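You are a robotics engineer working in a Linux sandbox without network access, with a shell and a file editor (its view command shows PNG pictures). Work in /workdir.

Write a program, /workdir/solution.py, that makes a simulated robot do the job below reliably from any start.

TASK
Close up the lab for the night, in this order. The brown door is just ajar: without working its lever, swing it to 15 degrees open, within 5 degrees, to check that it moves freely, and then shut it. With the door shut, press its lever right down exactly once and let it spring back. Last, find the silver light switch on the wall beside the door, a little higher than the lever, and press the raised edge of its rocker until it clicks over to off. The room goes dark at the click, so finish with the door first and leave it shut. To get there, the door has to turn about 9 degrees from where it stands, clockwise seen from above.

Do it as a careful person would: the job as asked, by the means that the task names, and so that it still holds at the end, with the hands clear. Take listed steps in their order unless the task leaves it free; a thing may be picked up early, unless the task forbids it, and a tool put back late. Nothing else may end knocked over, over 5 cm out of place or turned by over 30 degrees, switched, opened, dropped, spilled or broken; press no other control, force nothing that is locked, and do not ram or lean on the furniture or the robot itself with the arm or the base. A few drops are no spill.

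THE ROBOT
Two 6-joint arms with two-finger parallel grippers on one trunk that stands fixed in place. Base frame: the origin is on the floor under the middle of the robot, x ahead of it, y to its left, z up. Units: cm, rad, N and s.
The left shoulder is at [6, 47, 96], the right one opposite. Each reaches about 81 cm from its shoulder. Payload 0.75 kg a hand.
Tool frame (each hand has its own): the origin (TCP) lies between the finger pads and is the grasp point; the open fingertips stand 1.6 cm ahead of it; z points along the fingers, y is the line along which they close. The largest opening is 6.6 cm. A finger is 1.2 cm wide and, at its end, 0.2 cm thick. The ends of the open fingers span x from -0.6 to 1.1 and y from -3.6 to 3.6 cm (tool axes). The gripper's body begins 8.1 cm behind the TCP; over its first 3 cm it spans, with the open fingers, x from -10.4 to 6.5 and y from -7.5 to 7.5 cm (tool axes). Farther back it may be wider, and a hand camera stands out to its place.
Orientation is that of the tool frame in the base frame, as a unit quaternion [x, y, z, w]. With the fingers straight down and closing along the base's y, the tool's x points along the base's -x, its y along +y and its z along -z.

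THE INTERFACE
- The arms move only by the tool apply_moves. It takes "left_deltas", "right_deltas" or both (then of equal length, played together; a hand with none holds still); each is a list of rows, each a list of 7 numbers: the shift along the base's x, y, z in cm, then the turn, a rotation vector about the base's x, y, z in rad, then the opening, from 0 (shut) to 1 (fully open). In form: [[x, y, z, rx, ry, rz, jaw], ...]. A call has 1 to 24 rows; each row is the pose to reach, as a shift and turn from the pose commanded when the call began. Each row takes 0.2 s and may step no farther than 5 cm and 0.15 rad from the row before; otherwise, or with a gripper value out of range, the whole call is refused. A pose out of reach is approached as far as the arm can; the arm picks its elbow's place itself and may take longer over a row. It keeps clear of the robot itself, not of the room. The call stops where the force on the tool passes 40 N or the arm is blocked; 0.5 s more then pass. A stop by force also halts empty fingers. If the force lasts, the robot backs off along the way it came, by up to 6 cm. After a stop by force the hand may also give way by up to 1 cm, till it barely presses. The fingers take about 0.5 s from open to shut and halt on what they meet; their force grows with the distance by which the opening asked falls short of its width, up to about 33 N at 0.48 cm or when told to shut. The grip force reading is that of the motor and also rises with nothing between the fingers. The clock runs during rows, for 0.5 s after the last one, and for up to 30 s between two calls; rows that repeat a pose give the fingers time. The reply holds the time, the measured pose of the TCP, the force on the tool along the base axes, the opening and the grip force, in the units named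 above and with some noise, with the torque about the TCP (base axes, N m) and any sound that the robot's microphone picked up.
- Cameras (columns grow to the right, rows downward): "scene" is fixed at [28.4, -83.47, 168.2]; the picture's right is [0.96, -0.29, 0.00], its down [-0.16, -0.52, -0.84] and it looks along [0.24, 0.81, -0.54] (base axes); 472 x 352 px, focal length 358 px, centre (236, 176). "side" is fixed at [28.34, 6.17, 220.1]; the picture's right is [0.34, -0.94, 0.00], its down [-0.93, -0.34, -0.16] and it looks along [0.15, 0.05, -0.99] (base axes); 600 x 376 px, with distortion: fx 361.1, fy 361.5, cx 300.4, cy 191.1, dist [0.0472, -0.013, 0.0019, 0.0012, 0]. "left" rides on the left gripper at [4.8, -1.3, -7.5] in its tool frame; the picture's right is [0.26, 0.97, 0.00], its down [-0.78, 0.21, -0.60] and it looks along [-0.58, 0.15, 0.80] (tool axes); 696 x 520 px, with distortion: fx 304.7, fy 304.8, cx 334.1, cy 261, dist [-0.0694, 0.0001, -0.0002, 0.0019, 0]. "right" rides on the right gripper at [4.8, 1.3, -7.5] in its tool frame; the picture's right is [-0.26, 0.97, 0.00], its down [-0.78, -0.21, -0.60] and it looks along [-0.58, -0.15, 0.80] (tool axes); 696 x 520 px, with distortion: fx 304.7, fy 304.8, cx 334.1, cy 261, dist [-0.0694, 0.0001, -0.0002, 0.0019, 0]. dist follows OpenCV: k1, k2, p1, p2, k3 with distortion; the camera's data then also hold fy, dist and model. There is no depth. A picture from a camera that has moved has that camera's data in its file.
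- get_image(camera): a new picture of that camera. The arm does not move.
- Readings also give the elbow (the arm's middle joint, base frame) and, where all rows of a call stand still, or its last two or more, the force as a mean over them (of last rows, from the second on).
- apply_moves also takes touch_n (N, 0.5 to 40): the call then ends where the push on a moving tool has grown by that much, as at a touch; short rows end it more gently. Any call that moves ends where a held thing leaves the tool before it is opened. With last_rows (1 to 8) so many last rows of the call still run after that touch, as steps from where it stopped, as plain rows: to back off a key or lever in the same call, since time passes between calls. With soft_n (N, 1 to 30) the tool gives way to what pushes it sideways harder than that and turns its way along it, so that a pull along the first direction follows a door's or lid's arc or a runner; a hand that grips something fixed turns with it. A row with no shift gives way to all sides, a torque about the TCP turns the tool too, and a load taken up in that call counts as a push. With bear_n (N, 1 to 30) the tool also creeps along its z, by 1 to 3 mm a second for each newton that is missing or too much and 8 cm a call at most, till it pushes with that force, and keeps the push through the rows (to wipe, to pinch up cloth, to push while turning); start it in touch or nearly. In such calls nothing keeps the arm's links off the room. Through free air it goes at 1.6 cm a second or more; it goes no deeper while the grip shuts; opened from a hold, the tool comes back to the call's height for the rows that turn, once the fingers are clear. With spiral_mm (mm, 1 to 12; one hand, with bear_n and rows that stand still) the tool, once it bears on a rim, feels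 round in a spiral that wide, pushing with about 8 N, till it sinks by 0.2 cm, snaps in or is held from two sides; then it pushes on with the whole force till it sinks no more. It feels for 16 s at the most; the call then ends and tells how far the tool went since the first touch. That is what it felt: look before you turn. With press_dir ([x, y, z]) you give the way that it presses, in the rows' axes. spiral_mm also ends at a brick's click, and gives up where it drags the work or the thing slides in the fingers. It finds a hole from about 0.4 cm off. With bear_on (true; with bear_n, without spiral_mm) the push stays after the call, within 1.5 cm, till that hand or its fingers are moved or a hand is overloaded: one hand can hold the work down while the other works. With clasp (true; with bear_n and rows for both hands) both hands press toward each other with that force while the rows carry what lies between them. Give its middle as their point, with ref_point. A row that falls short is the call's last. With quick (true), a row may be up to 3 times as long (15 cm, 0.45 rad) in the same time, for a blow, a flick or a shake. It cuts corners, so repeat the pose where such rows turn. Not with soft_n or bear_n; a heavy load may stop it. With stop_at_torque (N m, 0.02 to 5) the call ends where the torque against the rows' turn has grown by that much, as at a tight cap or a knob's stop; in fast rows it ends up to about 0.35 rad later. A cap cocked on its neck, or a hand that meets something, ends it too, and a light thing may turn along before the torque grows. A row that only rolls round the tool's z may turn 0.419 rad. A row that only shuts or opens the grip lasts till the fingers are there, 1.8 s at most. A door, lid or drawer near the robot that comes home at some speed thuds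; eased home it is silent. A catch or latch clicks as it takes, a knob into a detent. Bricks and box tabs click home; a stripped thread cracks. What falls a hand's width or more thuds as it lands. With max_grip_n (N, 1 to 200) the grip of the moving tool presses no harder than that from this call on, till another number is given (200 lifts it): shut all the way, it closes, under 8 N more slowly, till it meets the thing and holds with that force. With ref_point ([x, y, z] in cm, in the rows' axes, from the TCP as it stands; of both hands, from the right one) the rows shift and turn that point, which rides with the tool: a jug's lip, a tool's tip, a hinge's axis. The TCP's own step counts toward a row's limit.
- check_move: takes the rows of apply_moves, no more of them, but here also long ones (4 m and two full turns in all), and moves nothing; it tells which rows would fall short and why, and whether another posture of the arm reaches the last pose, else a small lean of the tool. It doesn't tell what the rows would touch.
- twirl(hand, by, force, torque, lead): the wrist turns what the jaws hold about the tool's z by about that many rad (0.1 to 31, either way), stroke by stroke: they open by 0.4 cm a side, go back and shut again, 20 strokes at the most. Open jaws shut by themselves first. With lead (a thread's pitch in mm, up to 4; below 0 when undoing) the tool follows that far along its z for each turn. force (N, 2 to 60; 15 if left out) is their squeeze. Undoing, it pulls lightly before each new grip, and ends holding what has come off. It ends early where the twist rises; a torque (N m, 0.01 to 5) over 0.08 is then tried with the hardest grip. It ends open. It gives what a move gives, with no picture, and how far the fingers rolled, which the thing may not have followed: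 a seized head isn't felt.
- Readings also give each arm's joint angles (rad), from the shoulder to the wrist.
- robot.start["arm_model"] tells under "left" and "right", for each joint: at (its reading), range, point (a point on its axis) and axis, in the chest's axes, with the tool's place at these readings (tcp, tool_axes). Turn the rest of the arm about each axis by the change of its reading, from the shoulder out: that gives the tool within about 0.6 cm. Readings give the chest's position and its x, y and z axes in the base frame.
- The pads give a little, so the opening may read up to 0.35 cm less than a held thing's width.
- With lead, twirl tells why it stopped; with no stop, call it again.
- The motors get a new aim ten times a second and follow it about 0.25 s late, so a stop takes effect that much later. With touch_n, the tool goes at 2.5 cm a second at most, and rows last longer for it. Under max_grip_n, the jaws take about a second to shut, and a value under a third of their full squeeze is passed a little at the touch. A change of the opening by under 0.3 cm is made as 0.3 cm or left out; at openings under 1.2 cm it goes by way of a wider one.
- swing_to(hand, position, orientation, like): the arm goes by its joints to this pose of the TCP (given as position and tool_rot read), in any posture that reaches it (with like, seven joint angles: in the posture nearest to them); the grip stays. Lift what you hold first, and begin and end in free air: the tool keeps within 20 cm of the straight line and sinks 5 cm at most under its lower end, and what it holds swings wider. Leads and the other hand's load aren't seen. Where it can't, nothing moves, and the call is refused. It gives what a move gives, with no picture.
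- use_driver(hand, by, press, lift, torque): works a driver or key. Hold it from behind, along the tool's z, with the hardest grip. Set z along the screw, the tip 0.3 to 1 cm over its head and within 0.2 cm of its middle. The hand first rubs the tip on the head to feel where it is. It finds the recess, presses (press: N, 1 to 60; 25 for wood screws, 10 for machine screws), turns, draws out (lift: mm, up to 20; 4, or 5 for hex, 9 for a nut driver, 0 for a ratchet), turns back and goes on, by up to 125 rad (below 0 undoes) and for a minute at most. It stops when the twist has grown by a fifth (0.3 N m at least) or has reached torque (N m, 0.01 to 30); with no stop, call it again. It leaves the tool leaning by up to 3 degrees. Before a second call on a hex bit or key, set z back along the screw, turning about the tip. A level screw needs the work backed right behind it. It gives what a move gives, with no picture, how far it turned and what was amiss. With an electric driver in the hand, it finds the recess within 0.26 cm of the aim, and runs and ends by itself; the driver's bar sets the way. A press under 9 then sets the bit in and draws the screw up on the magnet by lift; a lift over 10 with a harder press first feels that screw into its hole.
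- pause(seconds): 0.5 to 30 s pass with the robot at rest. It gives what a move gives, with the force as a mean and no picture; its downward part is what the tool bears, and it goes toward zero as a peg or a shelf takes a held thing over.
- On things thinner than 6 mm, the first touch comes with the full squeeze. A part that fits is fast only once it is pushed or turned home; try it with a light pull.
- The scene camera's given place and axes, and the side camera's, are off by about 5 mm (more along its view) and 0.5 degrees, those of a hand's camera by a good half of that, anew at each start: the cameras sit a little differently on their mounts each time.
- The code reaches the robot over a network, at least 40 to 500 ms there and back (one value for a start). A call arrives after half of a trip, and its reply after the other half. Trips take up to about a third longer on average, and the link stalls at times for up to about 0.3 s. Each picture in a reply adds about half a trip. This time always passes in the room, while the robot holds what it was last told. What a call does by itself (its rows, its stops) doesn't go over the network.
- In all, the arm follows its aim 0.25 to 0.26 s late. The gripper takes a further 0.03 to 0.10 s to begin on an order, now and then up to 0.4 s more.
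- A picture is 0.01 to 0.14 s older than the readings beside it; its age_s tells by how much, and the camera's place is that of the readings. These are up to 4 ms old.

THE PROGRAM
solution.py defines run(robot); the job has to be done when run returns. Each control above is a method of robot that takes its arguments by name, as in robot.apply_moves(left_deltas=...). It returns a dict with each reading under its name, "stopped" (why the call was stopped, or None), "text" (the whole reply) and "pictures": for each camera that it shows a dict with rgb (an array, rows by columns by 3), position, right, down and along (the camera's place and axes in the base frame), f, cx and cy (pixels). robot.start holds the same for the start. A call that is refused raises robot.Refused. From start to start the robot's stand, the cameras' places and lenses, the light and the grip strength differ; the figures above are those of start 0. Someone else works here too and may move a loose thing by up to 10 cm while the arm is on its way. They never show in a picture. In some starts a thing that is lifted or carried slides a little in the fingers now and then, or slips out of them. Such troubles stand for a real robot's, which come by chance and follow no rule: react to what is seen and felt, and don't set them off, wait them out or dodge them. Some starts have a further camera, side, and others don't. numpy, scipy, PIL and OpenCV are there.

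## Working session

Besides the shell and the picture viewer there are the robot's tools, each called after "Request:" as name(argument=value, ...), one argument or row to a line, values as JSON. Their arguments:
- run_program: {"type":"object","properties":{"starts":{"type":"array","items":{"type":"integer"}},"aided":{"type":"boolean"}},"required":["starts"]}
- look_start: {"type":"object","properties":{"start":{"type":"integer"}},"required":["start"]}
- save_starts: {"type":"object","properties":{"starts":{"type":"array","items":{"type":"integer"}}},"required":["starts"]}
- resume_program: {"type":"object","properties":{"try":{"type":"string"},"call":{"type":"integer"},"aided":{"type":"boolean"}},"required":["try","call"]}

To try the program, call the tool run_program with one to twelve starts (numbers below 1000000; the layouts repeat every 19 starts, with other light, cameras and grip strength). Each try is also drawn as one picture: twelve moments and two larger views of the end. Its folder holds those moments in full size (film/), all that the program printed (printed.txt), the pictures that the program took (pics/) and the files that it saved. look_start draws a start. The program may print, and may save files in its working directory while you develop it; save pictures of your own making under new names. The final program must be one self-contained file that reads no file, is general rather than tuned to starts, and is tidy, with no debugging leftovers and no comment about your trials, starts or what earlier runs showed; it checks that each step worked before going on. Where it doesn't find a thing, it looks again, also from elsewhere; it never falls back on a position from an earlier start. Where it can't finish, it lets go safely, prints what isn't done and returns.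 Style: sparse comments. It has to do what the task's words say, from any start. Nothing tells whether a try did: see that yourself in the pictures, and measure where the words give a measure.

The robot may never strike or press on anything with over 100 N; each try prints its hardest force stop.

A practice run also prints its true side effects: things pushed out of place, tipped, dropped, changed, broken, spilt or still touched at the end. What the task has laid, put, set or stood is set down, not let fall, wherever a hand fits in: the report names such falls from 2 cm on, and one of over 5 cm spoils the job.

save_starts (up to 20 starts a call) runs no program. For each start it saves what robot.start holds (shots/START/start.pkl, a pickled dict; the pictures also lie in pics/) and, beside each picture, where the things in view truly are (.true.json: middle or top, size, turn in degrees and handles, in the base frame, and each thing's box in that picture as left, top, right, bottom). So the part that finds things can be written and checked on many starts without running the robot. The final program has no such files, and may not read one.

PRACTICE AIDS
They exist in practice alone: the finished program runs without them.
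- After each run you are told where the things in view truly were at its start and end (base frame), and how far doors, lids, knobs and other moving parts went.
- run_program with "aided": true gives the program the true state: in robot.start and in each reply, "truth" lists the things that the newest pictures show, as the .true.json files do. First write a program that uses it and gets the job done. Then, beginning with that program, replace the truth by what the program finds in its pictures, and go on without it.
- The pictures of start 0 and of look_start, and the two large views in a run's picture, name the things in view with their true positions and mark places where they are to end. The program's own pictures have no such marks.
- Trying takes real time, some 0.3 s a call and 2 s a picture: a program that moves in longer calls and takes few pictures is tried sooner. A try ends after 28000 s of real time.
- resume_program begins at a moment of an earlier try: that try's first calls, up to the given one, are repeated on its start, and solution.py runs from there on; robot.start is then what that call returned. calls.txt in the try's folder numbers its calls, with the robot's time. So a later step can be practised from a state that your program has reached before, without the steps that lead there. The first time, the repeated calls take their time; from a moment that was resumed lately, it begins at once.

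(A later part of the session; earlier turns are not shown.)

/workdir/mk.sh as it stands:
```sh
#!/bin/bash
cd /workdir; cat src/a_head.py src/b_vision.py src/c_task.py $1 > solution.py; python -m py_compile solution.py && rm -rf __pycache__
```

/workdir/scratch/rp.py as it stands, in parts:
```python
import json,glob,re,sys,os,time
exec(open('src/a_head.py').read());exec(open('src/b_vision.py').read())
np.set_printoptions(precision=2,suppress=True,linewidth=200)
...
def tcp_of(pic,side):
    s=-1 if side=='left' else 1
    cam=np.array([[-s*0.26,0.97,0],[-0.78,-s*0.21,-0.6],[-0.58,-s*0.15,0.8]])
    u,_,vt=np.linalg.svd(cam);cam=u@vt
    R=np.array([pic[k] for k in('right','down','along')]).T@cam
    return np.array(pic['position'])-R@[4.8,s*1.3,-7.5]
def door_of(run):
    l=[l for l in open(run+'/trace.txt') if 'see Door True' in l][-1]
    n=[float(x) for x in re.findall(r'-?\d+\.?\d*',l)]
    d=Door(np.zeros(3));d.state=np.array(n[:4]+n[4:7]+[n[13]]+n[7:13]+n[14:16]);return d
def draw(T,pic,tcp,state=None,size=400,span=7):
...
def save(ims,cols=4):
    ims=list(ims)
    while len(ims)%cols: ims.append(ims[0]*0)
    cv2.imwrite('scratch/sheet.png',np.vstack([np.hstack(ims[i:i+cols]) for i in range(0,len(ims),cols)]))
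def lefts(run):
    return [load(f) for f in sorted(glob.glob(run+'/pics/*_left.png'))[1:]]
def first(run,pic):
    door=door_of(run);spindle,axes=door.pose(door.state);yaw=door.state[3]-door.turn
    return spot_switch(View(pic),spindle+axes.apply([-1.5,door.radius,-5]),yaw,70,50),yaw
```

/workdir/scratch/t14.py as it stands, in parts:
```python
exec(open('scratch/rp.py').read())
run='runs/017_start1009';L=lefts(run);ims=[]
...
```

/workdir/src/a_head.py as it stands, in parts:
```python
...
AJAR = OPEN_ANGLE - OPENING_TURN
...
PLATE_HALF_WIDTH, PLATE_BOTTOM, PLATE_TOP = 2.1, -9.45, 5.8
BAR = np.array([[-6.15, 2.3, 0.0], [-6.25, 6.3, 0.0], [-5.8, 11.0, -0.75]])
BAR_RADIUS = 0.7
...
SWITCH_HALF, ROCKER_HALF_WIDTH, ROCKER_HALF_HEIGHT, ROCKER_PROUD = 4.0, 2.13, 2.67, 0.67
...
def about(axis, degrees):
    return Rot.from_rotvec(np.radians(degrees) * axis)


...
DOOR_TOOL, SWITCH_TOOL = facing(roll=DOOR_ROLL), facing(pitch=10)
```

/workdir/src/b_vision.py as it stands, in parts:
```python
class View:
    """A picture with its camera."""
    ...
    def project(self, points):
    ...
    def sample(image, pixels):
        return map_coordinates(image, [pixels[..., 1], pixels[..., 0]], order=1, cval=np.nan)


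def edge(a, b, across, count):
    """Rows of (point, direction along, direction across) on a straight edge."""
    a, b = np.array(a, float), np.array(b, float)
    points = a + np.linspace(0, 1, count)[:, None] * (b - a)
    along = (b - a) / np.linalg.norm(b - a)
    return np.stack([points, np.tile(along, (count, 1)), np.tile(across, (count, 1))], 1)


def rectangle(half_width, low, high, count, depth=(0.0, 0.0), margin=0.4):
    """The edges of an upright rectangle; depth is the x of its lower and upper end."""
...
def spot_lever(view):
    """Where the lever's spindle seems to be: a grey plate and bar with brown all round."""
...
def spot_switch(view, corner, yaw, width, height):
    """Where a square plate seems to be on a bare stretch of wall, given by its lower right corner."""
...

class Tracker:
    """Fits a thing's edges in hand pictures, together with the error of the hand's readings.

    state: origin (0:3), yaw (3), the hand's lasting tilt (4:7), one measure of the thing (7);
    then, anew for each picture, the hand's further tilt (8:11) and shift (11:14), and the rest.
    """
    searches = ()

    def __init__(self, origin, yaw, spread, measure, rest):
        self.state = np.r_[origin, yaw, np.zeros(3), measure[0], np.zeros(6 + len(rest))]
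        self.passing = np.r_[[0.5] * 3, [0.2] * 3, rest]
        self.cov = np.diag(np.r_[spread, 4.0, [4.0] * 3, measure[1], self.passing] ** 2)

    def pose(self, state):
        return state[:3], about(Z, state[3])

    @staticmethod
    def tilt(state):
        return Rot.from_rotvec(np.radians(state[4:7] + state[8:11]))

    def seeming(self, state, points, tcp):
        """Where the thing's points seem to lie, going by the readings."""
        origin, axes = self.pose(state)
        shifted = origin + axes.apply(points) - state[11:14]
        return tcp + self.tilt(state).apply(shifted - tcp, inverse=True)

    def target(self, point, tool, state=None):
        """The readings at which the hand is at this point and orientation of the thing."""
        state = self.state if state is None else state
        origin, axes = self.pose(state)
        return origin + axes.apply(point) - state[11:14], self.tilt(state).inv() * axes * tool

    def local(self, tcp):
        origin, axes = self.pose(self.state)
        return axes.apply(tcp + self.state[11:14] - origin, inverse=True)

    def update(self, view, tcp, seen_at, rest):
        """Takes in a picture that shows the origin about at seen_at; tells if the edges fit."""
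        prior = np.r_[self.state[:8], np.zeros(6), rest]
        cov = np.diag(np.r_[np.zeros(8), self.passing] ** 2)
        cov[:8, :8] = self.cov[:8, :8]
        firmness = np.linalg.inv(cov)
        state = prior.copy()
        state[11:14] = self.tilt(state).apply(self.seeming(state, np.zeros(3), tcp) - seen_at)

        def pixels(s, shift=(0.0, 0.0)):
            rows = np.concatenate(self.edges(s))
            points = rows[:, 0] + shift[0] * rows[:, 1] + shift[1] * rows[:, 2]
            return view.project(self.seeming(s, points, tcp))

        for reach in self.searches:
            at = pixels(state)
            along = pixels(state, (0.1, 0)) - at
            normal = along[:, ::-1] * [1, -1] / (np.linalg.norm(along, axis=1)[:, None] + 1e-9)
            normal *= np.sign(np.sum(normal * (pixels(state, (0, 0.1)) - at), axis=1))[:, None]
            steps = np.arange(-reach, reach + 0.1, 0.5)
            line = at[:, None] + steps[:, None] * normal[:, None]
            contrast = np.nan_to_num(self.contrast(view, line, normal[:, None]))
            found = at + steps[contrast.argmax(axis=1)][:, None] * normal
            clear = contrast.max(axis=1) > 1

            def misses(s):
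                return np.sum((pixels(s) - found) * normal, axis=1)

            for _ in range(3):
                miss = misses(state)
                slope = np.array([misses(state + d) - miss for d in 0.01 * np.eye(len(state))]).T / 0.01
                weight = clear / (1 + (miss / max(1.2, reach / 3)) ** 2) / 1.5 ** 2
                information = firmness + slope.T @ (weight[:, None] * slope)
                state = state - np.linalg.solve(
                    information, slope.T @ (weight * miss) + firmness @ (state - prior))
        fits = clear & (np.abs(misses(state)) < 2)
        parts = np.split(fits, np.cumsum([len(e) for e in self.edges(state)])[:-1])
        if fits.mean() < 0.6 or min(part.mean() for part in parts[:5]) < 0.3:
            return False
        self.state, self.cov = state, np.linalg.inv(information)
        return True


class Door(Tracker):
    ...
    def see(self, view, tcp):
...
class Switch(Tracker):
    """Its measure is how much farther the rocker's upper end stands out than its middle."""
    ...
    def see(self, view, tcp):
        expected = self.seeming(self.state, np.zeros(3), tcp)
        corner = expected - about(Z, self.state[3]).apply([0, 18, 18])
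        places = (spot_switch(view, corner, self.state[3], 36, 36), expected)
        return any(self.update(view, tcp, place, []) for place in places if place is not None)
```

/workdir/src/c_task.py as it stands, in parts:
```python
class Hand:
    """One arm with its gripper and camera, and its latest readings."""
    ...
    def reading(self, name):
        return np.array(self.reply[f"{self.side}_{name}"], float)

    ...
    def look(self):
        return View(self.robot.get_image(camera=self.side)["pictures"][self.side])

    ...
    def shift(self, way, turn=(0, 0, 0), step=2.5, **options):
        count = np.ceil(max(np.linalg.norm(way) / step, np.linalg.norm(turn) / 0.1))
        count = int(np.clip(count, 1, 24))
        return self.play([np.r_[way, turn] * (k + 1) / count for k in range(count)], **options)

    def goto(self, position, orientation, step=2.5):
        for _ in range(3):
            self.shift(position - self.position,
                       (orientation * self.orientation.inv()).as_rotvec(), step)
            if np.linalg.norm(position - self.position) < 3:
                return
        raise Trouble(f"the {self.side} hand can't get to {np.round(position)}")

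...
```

View /workdir/scratch/sheet.png

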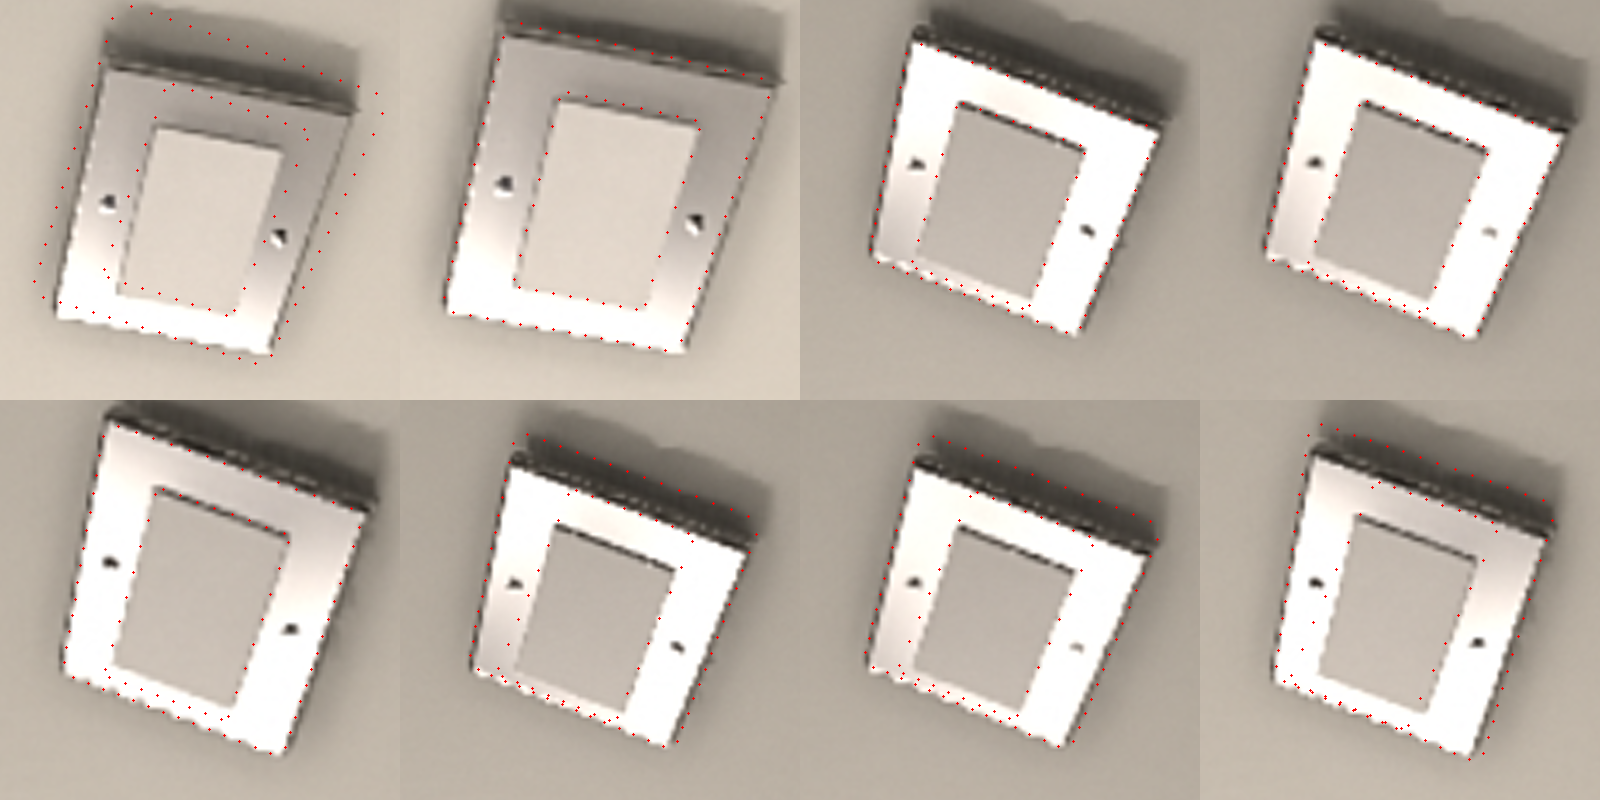

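```bash
cd /workdir && cat > scratch/t15.py <<'E'
exec(open('scratch/rp.py').read())
ims=[]
k=int(sys.argv[1])
for run in sorted(glob.glob('runs/01[67]*')):
    if not os.path.exists(run+'/trace.txt'): continue
    L=lefts(run);m,yaw=first(run,L[0]);S=Switch(m,yaw)
    for i,p in enumerate(L[:4]):
        tcp=tcp_of(p,'left');ok=S.see(View(p),tcp)
        if i==k:
            S2=Switch(m,yaw);S2.state=S.state;S2.edges=lambda x:[np.zeros((1,3,3))]
            im=draw(S2,p,tcp,size=300,span=6.5);cv2.putText(im,run[14:]+' %.2f'%S.lean,(5,290),0,0.5,(255,0,0),1);ims.append(im)
save(ims,5)
E
python scratch/t15.py 0; cp scratch/sheet.png scratch/s1.png;python scratch/t15.py 3
```

```text
(no output)
```

View /workdir/scratch/s1.png

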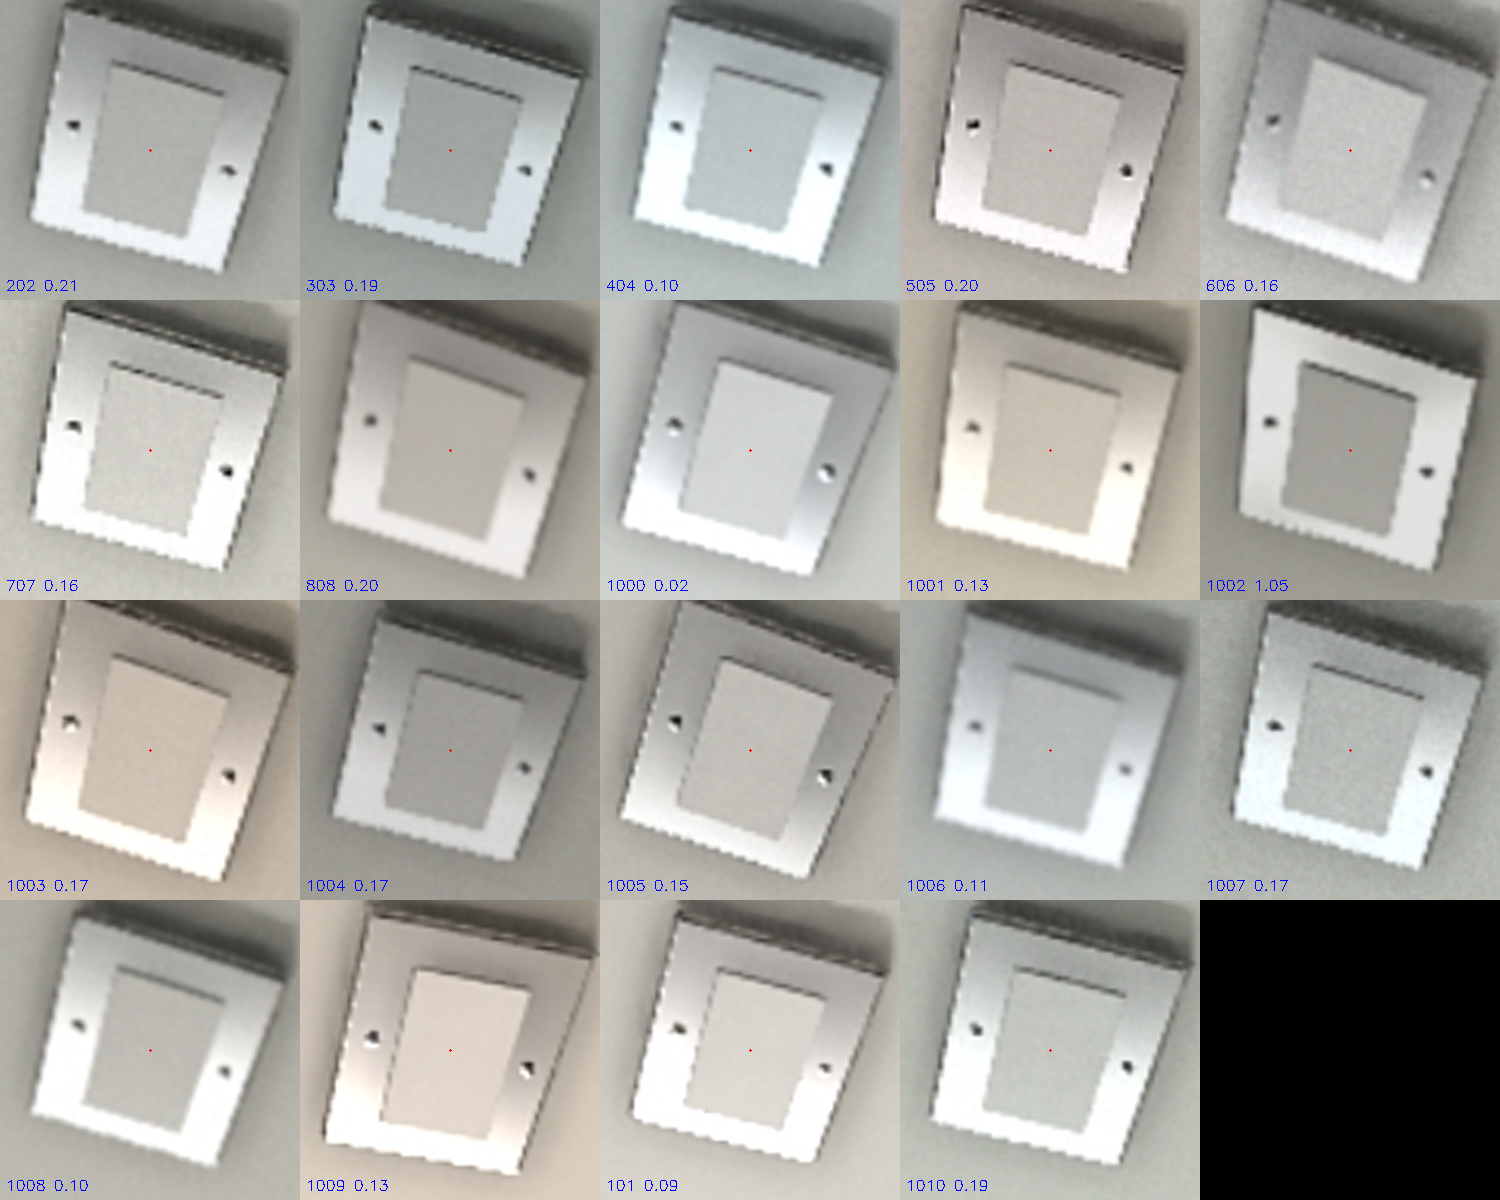

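View /workdir/scratch/sheet.png

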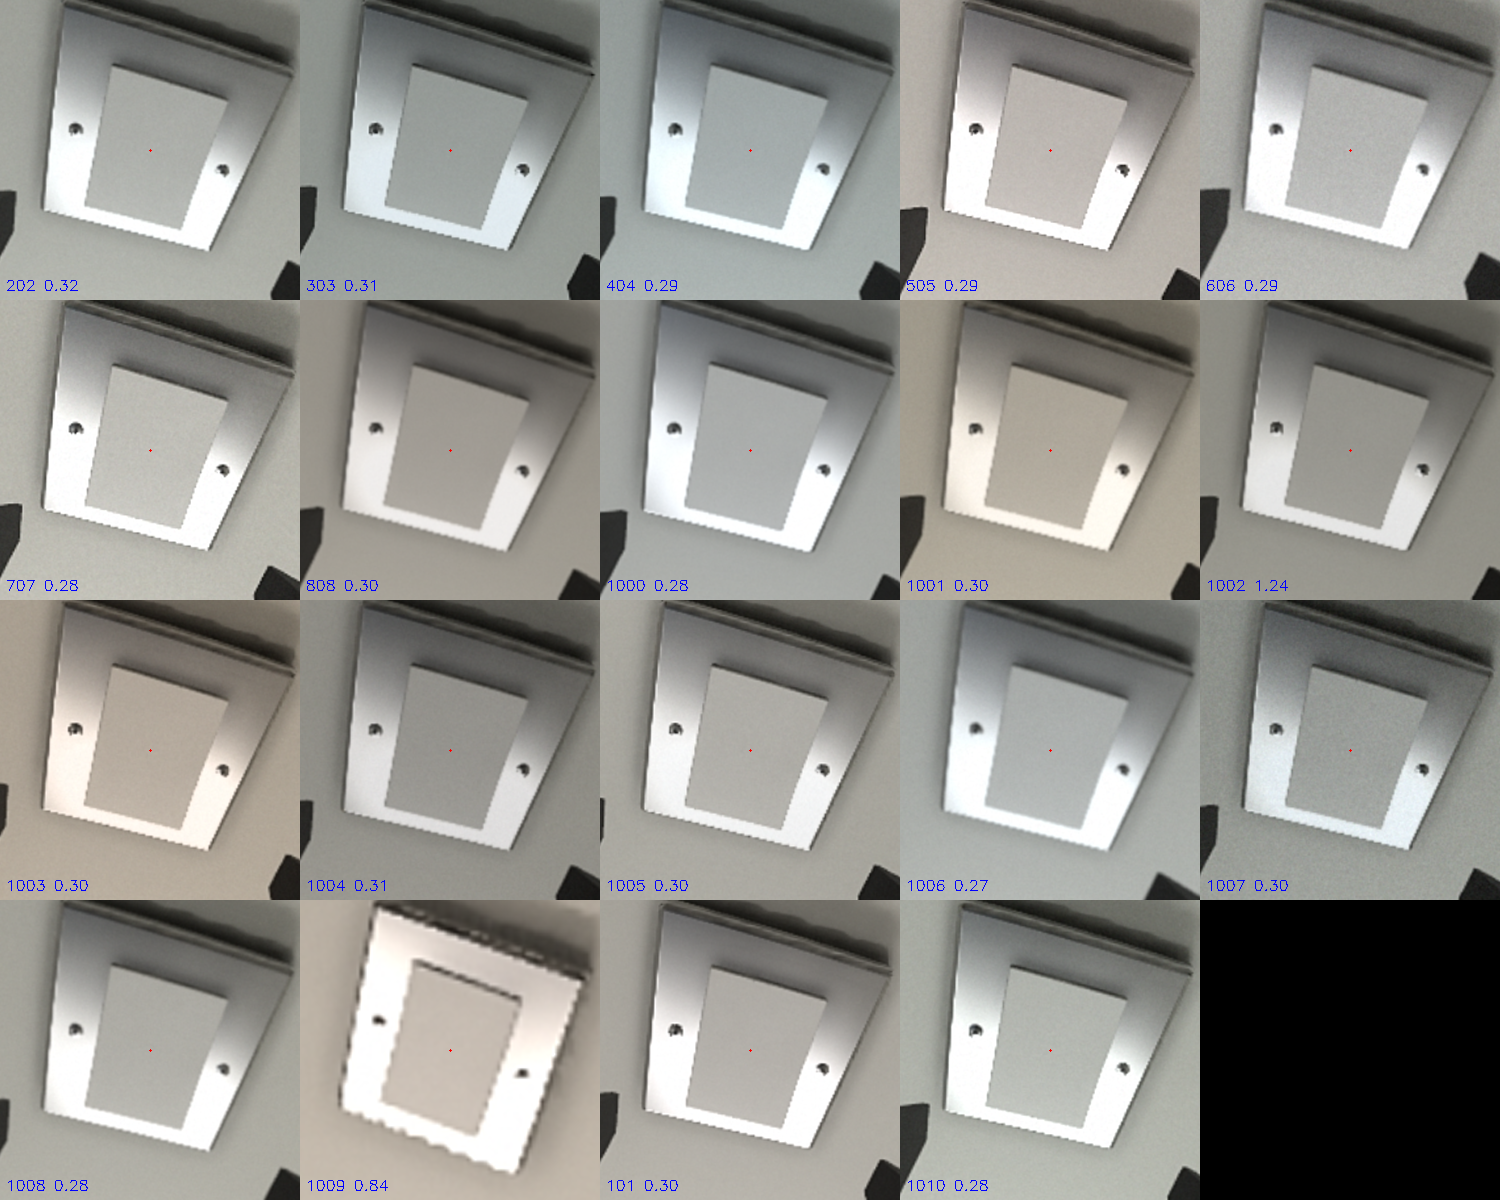

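```bash
cd /workdir && cp src/b_vision.py scratch/b_vision_v2.py && cp src/c_task.py scratch/c_task_v2.py && python - <<'E'
s=open('src/b_vision.py').read()
a=s.index("class Tracker:")
new='''class Tracker:
    """Fits a thing's edges in hand pictures, together with the error of the hand's readings.

    state: the thing's origin (0:3) and yaw (3), the hand's lasting tilt (4:7), its further
    tilt (7:10) and shift (10:13) in the newest picture, and then the thing's own measures.
    passing: the spread of those entries that are new with each picture.
    """
    searches = ()

    def __init__(self, origin, yaw, own=(), own_lasting=(), own_passing=()):
        self.state = np.r_[origin, yaw, np.zeros(9), own]
        self.cov = np.diag(np.r_[[5.0] * 3, [4.0] * 4, np.zeros(6), own_lasting] ** 2)
        self.passing = np.r_[np.zeros(7), [0.5] * 3, [0.2] * 3, own_passing]

    def pose(self, state):
        return state[:3], about(Z, state[3])

    @staticmethod
    def tilt(state):
        return Rot.from_rotvec(np.radians(state[4:7] + state[7:10]))

    def seeming(self, state, points, tcp):
        """Where the thing's points seem to lie, going by the readings."""
        origin, axes = self.pose(state)
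        shifted = origin + axes.apply(points) - state[10:13]
        return tcp + self.tilt(state).apply(shifted - tcp, inverse=True)

    def target(self, point, tool, state=None):
        """The readings at which the hand is at this point and orientation of the thing."""
        state = self.state if state is None else state
        origin, axes = self.pose(state)
        return origin + axes.apply(point) - state[10:13], self.tilt(state).inv() * axes * tool

    def local(self, tcp):
        origin, axes = self.pose(self.state)
        return axes.apply(tcp + self.state[10:13] - origin, inverse=True)

    def fit(self, view, tcp, seen_at, own):
        """Score, state and covariance from a picture that shows the origin about at seen_at."""
        prior = np.r_[self.state[:7], np.zeros(6), own]
        lasting = self.passing == 0
        firmness = np.linalg.inv(self.cov * np.outer(lasting, lasting) + np.diag(self.passing ** 2))
        state = prior.copy()
        state[10:13] = self.tilt(state).apply(self.seeming(state, np.zeros(3), tcp) - seen_at)

        def pixels(s, shift=(0.0, 0.0)):
            rows = np.concatenate(self.edges(s))
            points = rows[:, 0] + shift[0] * rows[:, 1] + shift[1] * rows[:, 2]
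            return view.project(self.seeming(s, points, tcp))

        for reach in self.searches:
            at = pixels(state)
            along = pixels(state, (0.1, 0)) - at
            normal = along[:, ::-1] * [1, -1] / (np.linalg.norm(along, axis=1)[:, None] + 1e-9)
            normal *= np.sign(np.sum(normal * (pixels(state, (0, 0.1)) - at), axis=1))[:, None]
            steps = np.arange(-reach, reach + 0.1, 0.5)
            line = at[:, None] + steps[:, None] * normal[:, None]
            contrast = np.nan_to_num(self.contrast(view, line, normal[:, None]))
            found = at + steps[contrast.argmax(axis=1)][:, None] * normal
            clear = contrast.max(axis=1) > 1

            def misses(s):
                return np.sum((pixels(s) - found) * normal, axis=1)

            for _ in range(3):
                miss = misses(state)
                nudges = 0.01 * np.eye(len(state))
                slope = np.array([misses(state + nudge) - miss for nudge in nudges]).T / 0.01
                weight = clear / (1 + (miss / max(1.2, reach / 3)) ** 2) / 1.5 ** 2
                information = firmness + slope.T @ (weight[:, None] * slope)
                state = state - np.linalg.solve(
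                    information, slope.T @ (weight * miss) + firmness @ (state - prior))
        fits = clear & (np.abs(misses(state)) < 2)
        parts = np.split(fits, np.cumsum([len(e) for e in self.edges(state)])[:-1])
        surprise = (state - prior) @ firmness @ (state - prior)
        good = fits.mean() > 0.6 and min(part.mean() for part in parts[:5]) > 0.3
        score = np.mean(clear / (1 + misses(state) ** 2)) - surprise / 200
        DEBUG.append((good, score, surprise, [p.mean() for p in parts], state))
        return good * score, state, np.linalg.inv(information)

    def take_best(self, view, tcp, guesses):
        """Takes in the best fit from these guesses, if there is a good one, and tells so."""
        fits = [self.fit(view, tcp, *guess) for guess in guesses]
        score, state, cov = max(fits, key=lambda fit: fit[0])
        if score > 0.3:
            self.state, self.cov = state, cov
        return score > 0.3


class Door(Tracker):
    """Its own measures are the way from spindle to hinge, its turn and the lever's."""
    searches = (30, 20, 10, 5, 3)

    def __init__(self, spindle):
        super().__init__(spindle, -AJAR, [75, 0, 0], [10, 0, 0], [0, 0.01, 15])

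    radius = property(lambda self: self.state[13])
    turn = property(lambda self: self.state[14])
    lever = property(lambda self: self.state[15])

    def pose(self, state):
        axes = about(Z, state[3] - state[14])
        hinge = state[:3] + about(Z, state[3]).apply(state[13] * Y)
        return hinge - axes.apply(state[13] * Y), axes

    def turned(self, turn):
        return np.r_[self.state[:14], turn, 0.0]

    def edges(self, state):
        parts = rectangle(PLATE_HALF_WIDTH, PLATE_BOTTOM, PLATE_TOP, (24, 8))
        parts[1] = parts[1][np.abs(parts[1][:, 0, 2]) > 1.8]
        bar = np.concatenate([edge(a + s * BAR_RADIUS * Z, b + s * BAR_RADIUS * Z, s * Z, 6)
                              for a, b in zip(BAR, BAR[1:]) for s in (-1, 1)])
        hinge_side = edge([0, state[13], -22], [0, state[13], 22], -Y, 16)
        return parts + [bar @ about(X, state[15]).as_matrix(), hinge_side]

    @staticmethod
    def contrast(view, pixels, normal):
        outside, inside = (view.sample(view.brown, pixels + s * normal) for s in (1.5, -1.5))
        return (outside - inside) / 0.035

    def see(self, view, tcp):
        places = (spot_lever(view), self.seeming(self.state, np.zeros(3), tcp))
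        guesses = [(place, [self.radius, self.turn, lever])
                   for place in places if place is not None for lever in (0, 14, 28)]
        if not self.take_best(view, tcp, guesses):
            return False
        self.passing[14] = 4.0  # the first picture defines turn 0
        return True


class Switch(Tracker):
    """Follows the plate; lean is how much farther the rocker's top stands out than its middle."""
    searches = (8, 6, 4, 3)
    lean = 0.0

    def edges(self, state):
        return rectangle(SWITCH_HALF, -SWITCH_HALF, SWITCH_HALF, (14, 14))

    @staticmethod
    def contrast(view, pixels, normal):
        outside, inside = (np.exp(view.sample(view.grey, pixels + s * normal)) for s in (1, -1))
        return (inside - outside) / (0.02 * max(50, np.exp(np.median(view.grey))))

    def rocker_match(self, view, tcp, lean):
        rows = np.concatenate(rectangle(ROCKER_HALF_WIDTH, -ROCKER_HALF_HEIGHT, ROCKER_HALF_HEIGHT,
                                        (8, 12), (lean - ROCKER_PROUD, -lean - ROCKER_PROUD)))
        points = (self.seeming(self.state, rows[:, 0] + s * rows[:, 2], tcp) for s in (0.08, -0.08))
        outside, inside = (view.sample(view.grey, view.project(p)) for p in points)
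        return np.nansum(np.tanh(np.abs(inside - outside) / 0.15))

    def see(self, view, tcp):
        places = [self.seeming(self.state, np.zeros(3), tcp)]
        corner = places[0] - about(Z, self.state[3]).apply([0, 18, 18])
        middle = spot_switch(view, corner, self.state[3], 36, 36)
        if middle is not None:
            places += [view.place + scale * (middle - view.place) for scale in (0.87, 1, 1.15)]
        if not self.take_best(view, tcp, [(place, []) for place in places]):
            return False
        self.lean = max(np.linspace(-0.5, 0.5, 21), key=lambda lean: self.rocker_match(view, tcp, lean))
        return True
'''
open('src/b_vision.py','w').write(s[:a]+new)
r=open('scratch/rp.py').read()
r=r.replace("exec(open('src/a_head.py')","DEBUG=[]\nexec(open('src/a_head.py')")
r=r.replace("d.state=np.array(n[:4]+n[4:7]+[n[13]]+n[7:13]+n[14:16])","d.state=np.array(n[:16])")
open('scratch/rp.py','w').write(r)
E
cat > scratch/t16.py <<'E'
exec(open('scratch/rp.py').read())
for run in sorted(glob.glob('runs/01[67]*')):
    if not os.path.exists(run+'/trace.txt'): continue
    L=lefts(run);m,yaw=first(run,L[0]);S=Switch(m,yaw);o=''
    t=time.time()
    for i,p in enumerate(L[:4]):
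        DEBUG.clear()
        tcp=tcp_of(p,'left');v=View(p);ok=S.see(v,tcp)
        b=max(DEBUG,key=lambda d:d[0]*d[1])
        o+=' | %d s%.2f c%.0f min%.1f l%.2f n%d'%(ok,b[1],b[2],min(b[3]),S.lean,sum(np.linalg.norm(d[4][:3]-b[4][:3])<.3 for d in DEBUG))
    print(run[14:],o,S.state[:7],'%.1fs'%(time.time()-t),np.array([S.rocker_match(v,tcp,l) for l in (-.33,0,S.lean)]).round())
E
python scratch/t16.py
```

```text
202  | 1 s0.97 c0 min1.0 l0.20 n4 | 1 s0.96 c1 min1.0 l0.25 n4 | 1 s0.95 c0 min1.0 l0.25 n4 | 1 s0.94 c0 min1.0 l0.30 n2 [ 73.94  44.15 118.31   0.77  -0.97  -0.49   2.04] 0.8s [13. 19. 35.]
303  | 1 s0.95 c0 min1.0 l0.25 n4 | 1 s0.94 c1 min1.0 l0.25 n4 | 1 s0.95 c0 min1.0 l0.25 n4 | 1 s0.92 c0 min1.0 l0.30 n1 [ 73.14  44.29 119.2    0.71  -1.49   1.94   1.55] 0.9s [12. 18. 35.]
404  | 1 s0.97 c0 min1.0 l0.15 n4 | 1 s0.94 c1 min1.0 l0.20 n4 | 1 s0.94 c1 min1.0 l0.30 n4 | 1 s0.92 c1 min1.0 l0.30 n1 [ 73.81  45.58 118.75  -0.33   1.26   0.12  -1.49] 0.9s [12. 19. 35.]
505  | 1 s0.95 c0 min1.0 l0.20 n4 | 1 s0.94 c1 min1.0 l0.25 n4 | 1 s0.94 c1 min1.0 l0.25 n4 | 1 s0.92 c1 min1.0 l0.25 n1 [ 73.75  44.38 119.46   0.22  -1.84   0.76   1.2 ] 0.8s [13. 18. 35.]
606  | 1 s0.94 c1 min0.9 l0.25 n4 | 1 s0.96 c2 min1.0 l0.20 n4 | 1 s0.95 c1 min1.0 l0.25 n4 | 1 s0.94 c1 min1.0 l0.25 n1 [ 74.49  45.16 118.59   0.17  -3.33  -0.48  -0.17] 0.8s [13. 20. 34.]
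707  | 1 s0.95 c0 min1.0 l0.20 n4 | 1 s0.95 c1 min1.0 l0.20 n4 | 1 s0.95 c0 min1.0 l0.20 n4 | 1 s0.94 c1 min1.0 l0.25 n1 [ 74.46  38.98 119.12   0.54  -2.28  -0.13   1.89] 1.0s [12. 16. 34.]
808  | 1 s0.95 c2 min1.0 l0.25 n4 | 1 s0.97 c1 min1.0 l0.25 n4 | 1 s0.92 c3 min1.0 l0.25 n4 | 1 s0.93 c2 min1.0 l0.30 n2 [ 74.    42.23 119.24   1.    -5.66   0.25   4.67] 0.9s [12. 21. 35.]
1000  | 1 s0.95 c1 min1.0 l0.05 n4 | 1 s0.91 c4 min1.0 l0.20 n4 | 1 s0.95 c1 min1.0 l0.25 n4 | 1 s0.92 c1 min1.0 l0.30 n1 [ 74.26  44.21 118.86   0.99  -0.91   0.07   2.48] 0.9s [12. 20. 35.]
1001  | 1 s0.95 c0 min1.0 l0.20 n4 | 1 s0.94 c1 min1.0 l0.25 n4 | 1 s0.96 c1 min1.0 l0.25 n4 | 1 s0.91 c1 min1.0 l0.30 n1 [ 73.49  44.   118.87   0.62  -1.12   0.74   2.76] 0.8s [12. 21. 35.]
1002  | 1 s0.93 c1 min1.0 l0.20 n4 | 1 s0.95 c1 min1.0 l0.25 n4 | 1 s0.94 c1 min1.0 l0.25 n4 | 1 s0.92 c1 min1.0 l0.30 n1 [ 74.24  44.93 118.05  -1.21  -3.19  -1.43  -1.5 ] 1.0s [12. 21. 36.]
1003  | 1 s0.97 c1 min1.0 l0.15 n4 | 1 s0.95 c1 min1.0 l0.25 n4 | 1 s0.93 c1 min1.0 l0.20 n4 | 1 s0.94 c1 min1.0 l0.30 n3 [ 74.22  43.48 117.67   0.63  -4.28  -1.59   2.48] 1.0s [12. 19. 35.]
1004  | 1 s0.95 c1 min1.0 l0.25 n4 | 1 s0.95 c1 min1.0 l0.25 n4 | 1 s0.96 c0 min1.0 l0.25 n4 | 1 s0.92 c1 min1.0 l0.30 n2 [ 72.76  43.59 120.    -0.43  -0.59   3.37   0.66] 1.0s [13. 19. 36.]
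1005  | 1 s0.95 c1 min1.0 l0.15 n4 | 1 s0.94 c2 min1.0 l0.25 n4 | 1 s0.96 c1 min1.0 l0.20 n4 | 1 s0.91 c1 min1.0 l0.30 n1 [ 73.74  44.63 118.48   0.86  -3.27  -0.45   0.57] 0.9s [12. 18. 35.]
1006  | 1 s0.95 c1 min1.0 l0.15 n4 | 1 s0.97 c0 min1.0 l0.20 n4 | 1 s0.95 c1 min1.0 l0.25 n4 | 1 s0.94 c1 min1.0 l0.25 n1 [ 72.91  43.7  119.69   0.26  -1.7    2.02   1.2 ] 0.8s [13. 22. 34.]
1007  | 1 s0.96 c0 min1.0 l0.20 n4 | 1 s0.95 c1 min1.0 l0.25 n4 | 1 s0.94 c1 min1.0 l0.25 n4 | 1 s0.93 c1 min1.0 l0.30 n1 [ 73.56  49.29 119.24   0.32  -1.82   0.42   1.2 ] 0.9s [13. 20. 36.]
1008  | 1 s0.97 c0 min1.0 l0.15 n4 | 1 s0.95 c0 min1.0 l0.25 n4 | 1 s0.95 c1 min1.0 l0.25 n4 | 1 s0.94 c1 min1.0 l0.30 n1 [ 73.1   40.45 118.95   0.13  -1.3    1.21  -1.39] 0.9s [12. 21. 35.]
1009  | 1 s0.92 c4 min1.0 l0.05 n4 | 1 s0.73 c26 min1.0 l0.25 n3 | 1 s0.86 c6 min1.0 l0.25 n4 | 1 s0.83 c15 min1.0 l0.20 n4 [ 75.45  48.11 117.74   5.78   6.26  -3.09   2.46] 0.9s [11. 24. 27.]
101  | 1 s0.96 c1 min1.0 l0.15 n4 | 1 s0.93 c0 min1.0 l0.20 n4 | 1 s0.95 c1 min1.0 l0.25 n4 | 1 s0.94 c1 min1.0 l0.30 n1 [ 72.92  49.93 119.57   0.18   1.02   2.3    0.1 ] 0.9s [13. 18. 35.]
1010  | 1 s0.96 c1 min1.0 l0.20 n4 | 1 s0.95 c1 min1.0 l0.25 n4 | 1 s0.94 c1 min1.0 l0.25 n4 | 1 s0.94 c1 min1.0 l0.25 n3 [ 73.6   51.64 119.22   0.05   3.11   0.6   -2.17] 0.9s [12. 18. 35.]
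```

```bash
cd /workdir && cat > scratch/t17.py <<'E'
exec(open('scratch/rp.py').read())
ims=[]
for run,y in (('runs/017_start1009',45),('runs/017_start1005',45)):
  L=lefts(run)
  for p in L[:5]:
    tcp=tcp_of(p,'left');v=View(p)
    m,yaw=first(run,p)
    if m is None: continue
    S=Switch(m,0);DEBUG.clear();ok=S.see(v,tcp);b=max(DEBUG,key=lambda d:d[0]*d[1])
    print('free',ok,S.state[:7],'%.2f %.1f'%(b[1],b[2]),'age',p.get('age_s'),tcp)
    ims.append(draw(S,p,tcp,size=300))
    at=S.seeming(S.state,np.zeros(3),tcp)
    S=Switch(np.array([73.7,y,119.3]),0);S.cov[:4,:4]=np.eye(4)*1e-4;S.cov[4:7,4:7]=np.eye(3)*100;S.passing[10:13]=0.7
    sc,st,_=S.fit(v,tcp,at,[]);print('    fixed %.2f'%sc,st[4:7]+st[7:10],st[10:13])
save(ims,5)
E
python scratch/t17.py; grep -n 'left' runs/017_start1009/calls.txt | head; cat runs/017_start1009/pics/066_left.json | head -c 900
```

```text
free True [ 75.56  45.21 115.88  -0.46   5.68  -0.64   0.49] 0.93 3.7 age 0.034 [ 41.97  38.16 111.68]
    fixed 0.79 [ 6.43 -5.65  1.59] [-0.58 -0.49  0.62]
free True [ 75.75  47.03 117.72   1.17   5.33  -2.75  -0.9 ] 0.90 5.0 age 0.034 [ 50.56  49.83 106.3 ]
    fixed 0.82 [ 6.05 -5.39 -4.81] [-0.85 -0.22  0.87]
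free True [ 75.68  47.1  117.64   1.11   4.92  -3.02  -0.74] 0.92 4.8 age 0.042 [ 47.79  48.74 104.42]
    fixed 0.84 [ 5.6  -5.72 -4.53] [-0.73 -0.11  0.79]
free True [ 75.7   47.68 117.69   1.06   5.1   -2.24  -0.71] 0.92 4.2 age 0.026 [ 44.69  52.83 108.13]
    fixed 0.89 [ 5.74 -5.43 -5.24] [-0.33 -0.2   0.39]
free True [ 75.58  47.34 117.52   0.81   4.31  -3.16  -0.4 ] 0.90 4.4 age 0.024 [ 40.91  47.33 103.91]
    fixed 0.86 [ 5.01 -6.1  -3.85] [-0.6  -0.08  0.41]
free True [ 73.67  44.26 117.31  -0.41  -3.48   1.47   0.28] 0.95 1.1 age 0.041 [ 42.05  41.21 113.05]
    fixed 0.90 [-3.51 -1.07  1.51] [0.48 0.04 0.64]
free True [ 73.81  44.47 118.23   0.22  -3.2    0.12  -0.23] 0.96 1.0 age 0.019 [ 52.47  44.82 111.48]
    fixed 0.92 [-3.52 -0.9   0.48] [0.08 0.21 0.73]
free True [ 73.79  44.5  118.47   0.09  -3.17  -0.4   -0.15] 0.96 0.9 age 0.046 [ 59.86  45.   115.59]
    fixed 0.95 [-3.4  -0.71  0.06] [-0.05  0.43  0.76]
free True [ 73.87  44.49 118.64   0.04  -3.21  -0.61  -0.07] 0.93 0.9 age 0.029 [ 64.57  44.58 117.74]
    fixed 0.92 [-3.36 -0.63  0.07] [-0.16  0.48  0.65]
free True [ 73.86  44.51 118.61  -0.02  -3.31  -0.43  -0.02] 0.93 1.0 age 0.042 [ 64.57  44.58 117.75]
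    fixed 0.92 [-3.45 -0.59  0.33] [-0.15  0.43  0.66]
{"position": [35.45, 36.82, 105.63], "right": [0.0426, 0.9665, -0.2532], "down": [-0.7269, 0.2038, 0.6558], "along": [0.6854, 0.1562, 0.7112], "f": 304.7, "cx": 334.1, "cy": 261.0, "fy": 304.8, "dist": [-0.0694, 0.0001, -0.0002, 0.0019, 0], "model": "radial", "age_s": 0.034}
```

View /workdir/scratch/sheet.png

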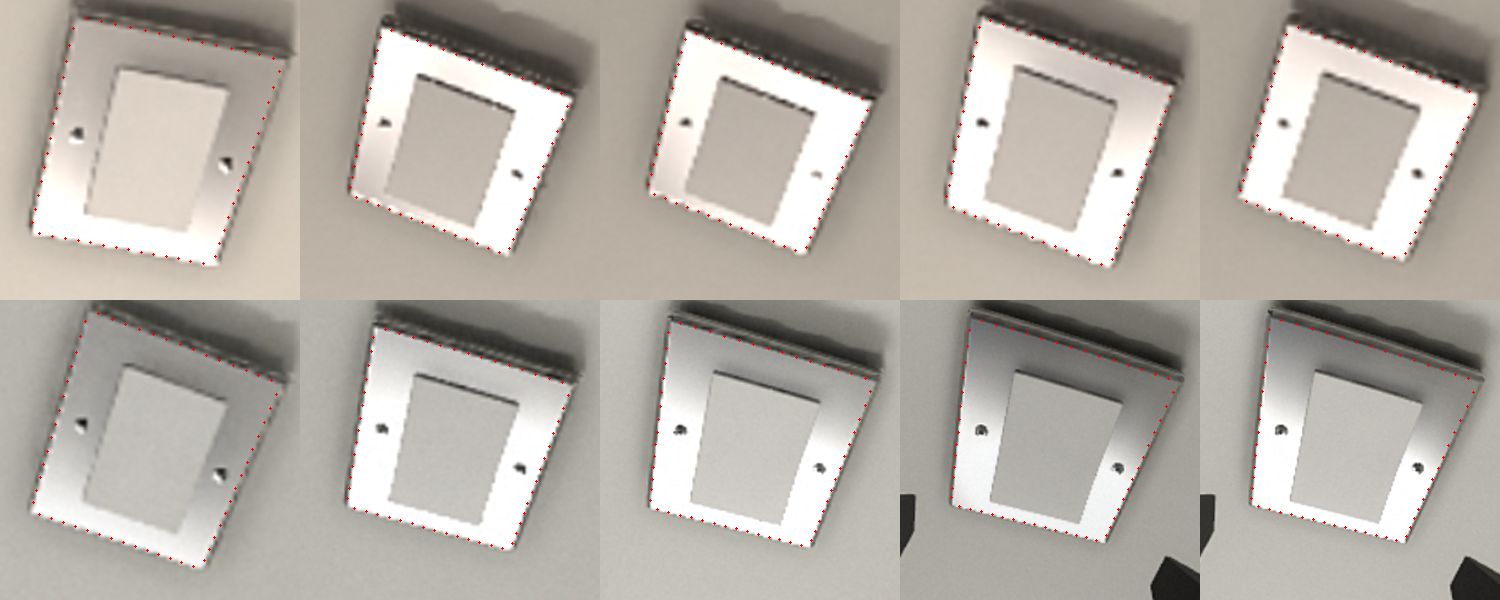

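```bash
cd /workdir && cat > src/z_exp.py <<'E'

DEBUG=[]
def run(robot):
    np.set_printoptions(precision=2,suppress=True,linewidth=200)
    h=Hand(robot,'left')
    for yaw in (0,-4,-8,-12,-16,-8,-4,0,4,8,12,4,0):
        h.goto(np.array([58,45,113.]),about(Z,yaw)*SWITCH_TOOL)
        v=h.look();tcp=h.position
        m=spot_switch(v,np.array([74,25,100]),0,40,40)
        S=Switch(m if m is not None else np.array([74,45,118.]),0);ok=S.see(v,tcp)
        at=S.seeming(S.state,np.zeros(3),tcp)
        S=Switch(np.array([73.7,45,119.3]),0);S.cov[:4,:4]=np.eye(4)*1e-4;S.cov[4:7,4:7]=np.eye(3)*400;S.passing[10:13]=5
        sc,st,_=S.fit(v,tcp,at,[])
        print(yaw,ok,'%.2f'%sc,st[4:7]+st[7:10],st[10:13],np.degrees(h.reading('joint angles')).round())
E
./mk.sh src/z_exp.py; sed -n 47,52p runs/017_start1009/calls.txt
```

```text
47 87.5 s get_image
48 91.6 s apply_moves
49 95.3 s swing_to
50 95.6 s get_image
51 97.4 s apply_moves
52 97.6 s get_image
```

Request:
resume_program(
  try="017_start1009",
  call=49,
)

```text
start 1009: the program ran to its end; ended at 117 s after 26 calls; force stops 1, the hardest at 40 N; side effects: none; picture: runs/018_start1009/film.png
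truly, at the start (base frame, cm): door middle [73.1, -20.0, 99.9], turned to 6.0 degrees (shut 0.0, open 100.0); door lever middle [70.1, -48.7, 102.1], turned to -0.0 degrees (shut 0.0, open 40.0); light switch rocker middle [73.4, 45.0, 119.3], turned to 7.0 degrees (shut -7.0, open 7.0)
truly, at the end (base frame, cm): door middle [77.2, -20.0, 99.9], turned to 0.0 degrees (shut 0.0, open 100.0); door lever middle [77.2, -48.9, 102.1], turned to -0.0 degrees (shut 0.0, open 40.0); light switch rocker middle [73.4, 45.0, 119.3], turned to 7.0 degrees (shut -7.0, open 7.0)
truly, parts that move: door turns from 0 (shut) to 100 (open) degrees: 6 at the start, 0 to 14.6 on the way, 0 at the end; door lever turns from 0 (shut) to 40 (open) degrees: -0 at the start, -0 to 40 on the way, -0 at the end; light switch rocker turns from -7 (shut) to 7 (open) degrees: 7 at the start, 7 to 7 on the way, 7 at the end
0 True 0.91 [ 6.8  -3.04 -1.19] [-1.76 -0.8   1.53] [  3.   2.   0. 122.   5. -44.  -4.]
-4 True 0.95 [ 6.54 -3.25 -1.09] [-1.75 -1.08  1.49] [  2.   2.   0. 120.  -2. -43.   2.]
-8 True 0.97 [ 6.23 -3.08 -2.17] [-1.85 -1.12  1.46] [ -1.   3.   0. 120. -14. -43.  12.]
-12 True 0.96 [ 6.26 -3.45 -2.29] [-1.77 -1.3   1.29] [ -3.   3.   0. 120. -22. -45.  18.]
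-16 True 0.96 [ 5.91 -3.44 -3.25] [-1.88 -1.24  1.2 ] [ -6.   3.   0. 119. -30. -47.  25.]
-8 True 0.96 [ 6.26 -3.37 -2.21] [-1.8  -1.12  1.38] [ -2.   3.   0. 119. -15. -44.  12.]
-4 True 0.96 [ 6.57 -3.27 -1.95] [-1.75 -0.9   1.51] [  1.   3.   0. 120.  -4. -43.   4.]
0 True 0.94 [ 6.86 -2.89 -1.26] [-1.73 -0.81  1.64] [  4.   2.   0. 121.   6. -42.  -5.]
4 True 0.94 [ 6.77 -2.65 -0.46] [-1.71 -0.81  1.64] [  6.   2.   0. 120.  14. -43. -13.]
8 True 0.93 [ 6.96 -2.07 -0.02] [-1.79 -0.68  1.71] [  8.   2.   0. 120.  22. -45. -19.]
12 True 0.91 [ 7.11 -1.89  0.28] [-1.84 -0.57  1.67] [ 11.   3.   0. 118.  31. -48. -26.]
4 True 0.93 [ 7.04 -2.75 -0.46] [-1.79 -0.77  1.6 ] [  6.   4.   0. 119.  15. -44. -13.]
0 True 0.92 [ 6.67 -3.05 -1.43] [-1.77 -0.83  1.58] [  3.   3.   0. 120.   5. -43.  -4.]
```

```bash
cd /workdir && python - <<'E'
s=open('src/b_vision.py').read()
s=s.replace('''    searches = (8, 6, 4, 3)
    lean = 0.0

''','''    searches = (8, 6, 4, 3)

    def __init__(self, middle, yaw):
        super().__init__(middle, yaw)
        self.passing *= 2  # the arm's posture changes more between its pictures
        self.lean = 0.0

''')
open('src/b_vision.py','w').write(s)
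E
cat >> scratch/rp.py <<'E'
def degrade(pic,rng,side,R,d):
    p=dict(pic);tcp=tcp_of(pic,side)
    im=np.float32(pic['rgb'])/255
    im=cv2.GaussianBlur(im,(0,0),rng['blur'])**rng['gamma']*rng['gain']
    im=im+np.random.randn(*im.shape)*rng['noise']
    p['rgb']=np.uint8(np.clip(im,0,1)*255)
    p['position']=tcp+R.apply(np.array(pic['position'])-tcp)+d
    for k in('right','down','along'): p[k]=R.apply(pic[k])
    return p,tcp+d
def draw_deg(r):
    return dict(blur=r.uniform(.3,1.2),gamma=r.uniform(.85,1.2),gain=r.uniform(.65,1.2)*r.uniform(.94,1.06,3),noise=r.uniform(0,.02))
E
cat > scratch/t18.py <<'E'
exec(open('scratch/rp.py').read())
r=np.random.default_rng(int(sys.argv[1]));bad=0;n=0;E=[]
for run in sorted(glob.glob('runs/01[67]*')):
    if not os.path.exists(run+'/trace.txt'): continue
    L=lefts(run)[:4];m,yaw=first(run,L[0]);S=Switch(m,yaw)
    for p in L: S.see(View(p),tcp_of(p,'left'))
    ref=S.local(tcp_of(L[-1],'left'))
    door=door_of(run);spindle,axes=door.pose(door.state)
    for k in range(4):
        R=Rot.from_rotvec(np.radians(r.normal(0,2.5,3)));d=r.normal(0,.7,3);g=draw_deg(r)
        P=[degrade(p,g,'left',R,d) for p in L]
        dy=r.normal(0,2);yw=yaw+dy
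        m=spot_switch(View(P[0][0]),spindle+r.normal(0,1,3)+about(Z,yw).apply([-1.5,door.radius,-5]),yw,70,50)
        n+=1
        if m is None: print(run,'not spotted',g);bad+=1;continue
        S=Switch(m,yw);o=[]
        for p,tcp in P:
            DEBUG.clear();ok=S.see(View(p),tcp);b=max(DEBUG,key=lambda d:d[0]*d[1]);o.append((ok,round(b[1],2),round(b[2])))
        e=S.local(tcp)-ref;E.append(e)
        if not all(x[0] for x in o) or np.abs(e).max()>.4 or not .15<S.lean<.4: bad+=1;print(run[14:],[(int(a),float(b),c) for a,b,c in o],e,S.lean,S.state[:7])
print(n,bad,np.std(E,0),np.abs(E).max(0))
E
(python scratch/t18.py 0 > scratch/o0.txt &  python scratch/t18.py 1 > scratch/o1.txt; wait); cat scratch/o0.txt scratch/o1.txt; nproc
```

```text
1004 [(1, 0.95, 1), (1, 0.95, 1), (1, 0.97, 0), (1, 0.77, 3)] [-0.03 -0.06 -0.42] 0.15000000000000002 [ 71.97  43.33 119.5   -0.67   1.95   1.99  -1.11]
76 1 [0.03 0.04 0.06] [0.2  0.12 0.42]
1004 [(1, 0.94, 1), (1, 0.94, 0), (1, 0.95, 0), (1, 0.61, 7)] [ 0.17 -0.16  0.91] 0.5 [ 71.98  43.51 118.63  -0.35  -2.12   2.12   1.04]
runs/017_start1005 not spotted {'blur': 1.0737901909995247, 'gamma': 0.9571052974015278, 'gain': array([0.69, 0.65, 0.66]), 'noise': 0.011586704526936702}
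76 2 [0.05 0.05 0.11] [0.24 0.26 0.91]
2
```

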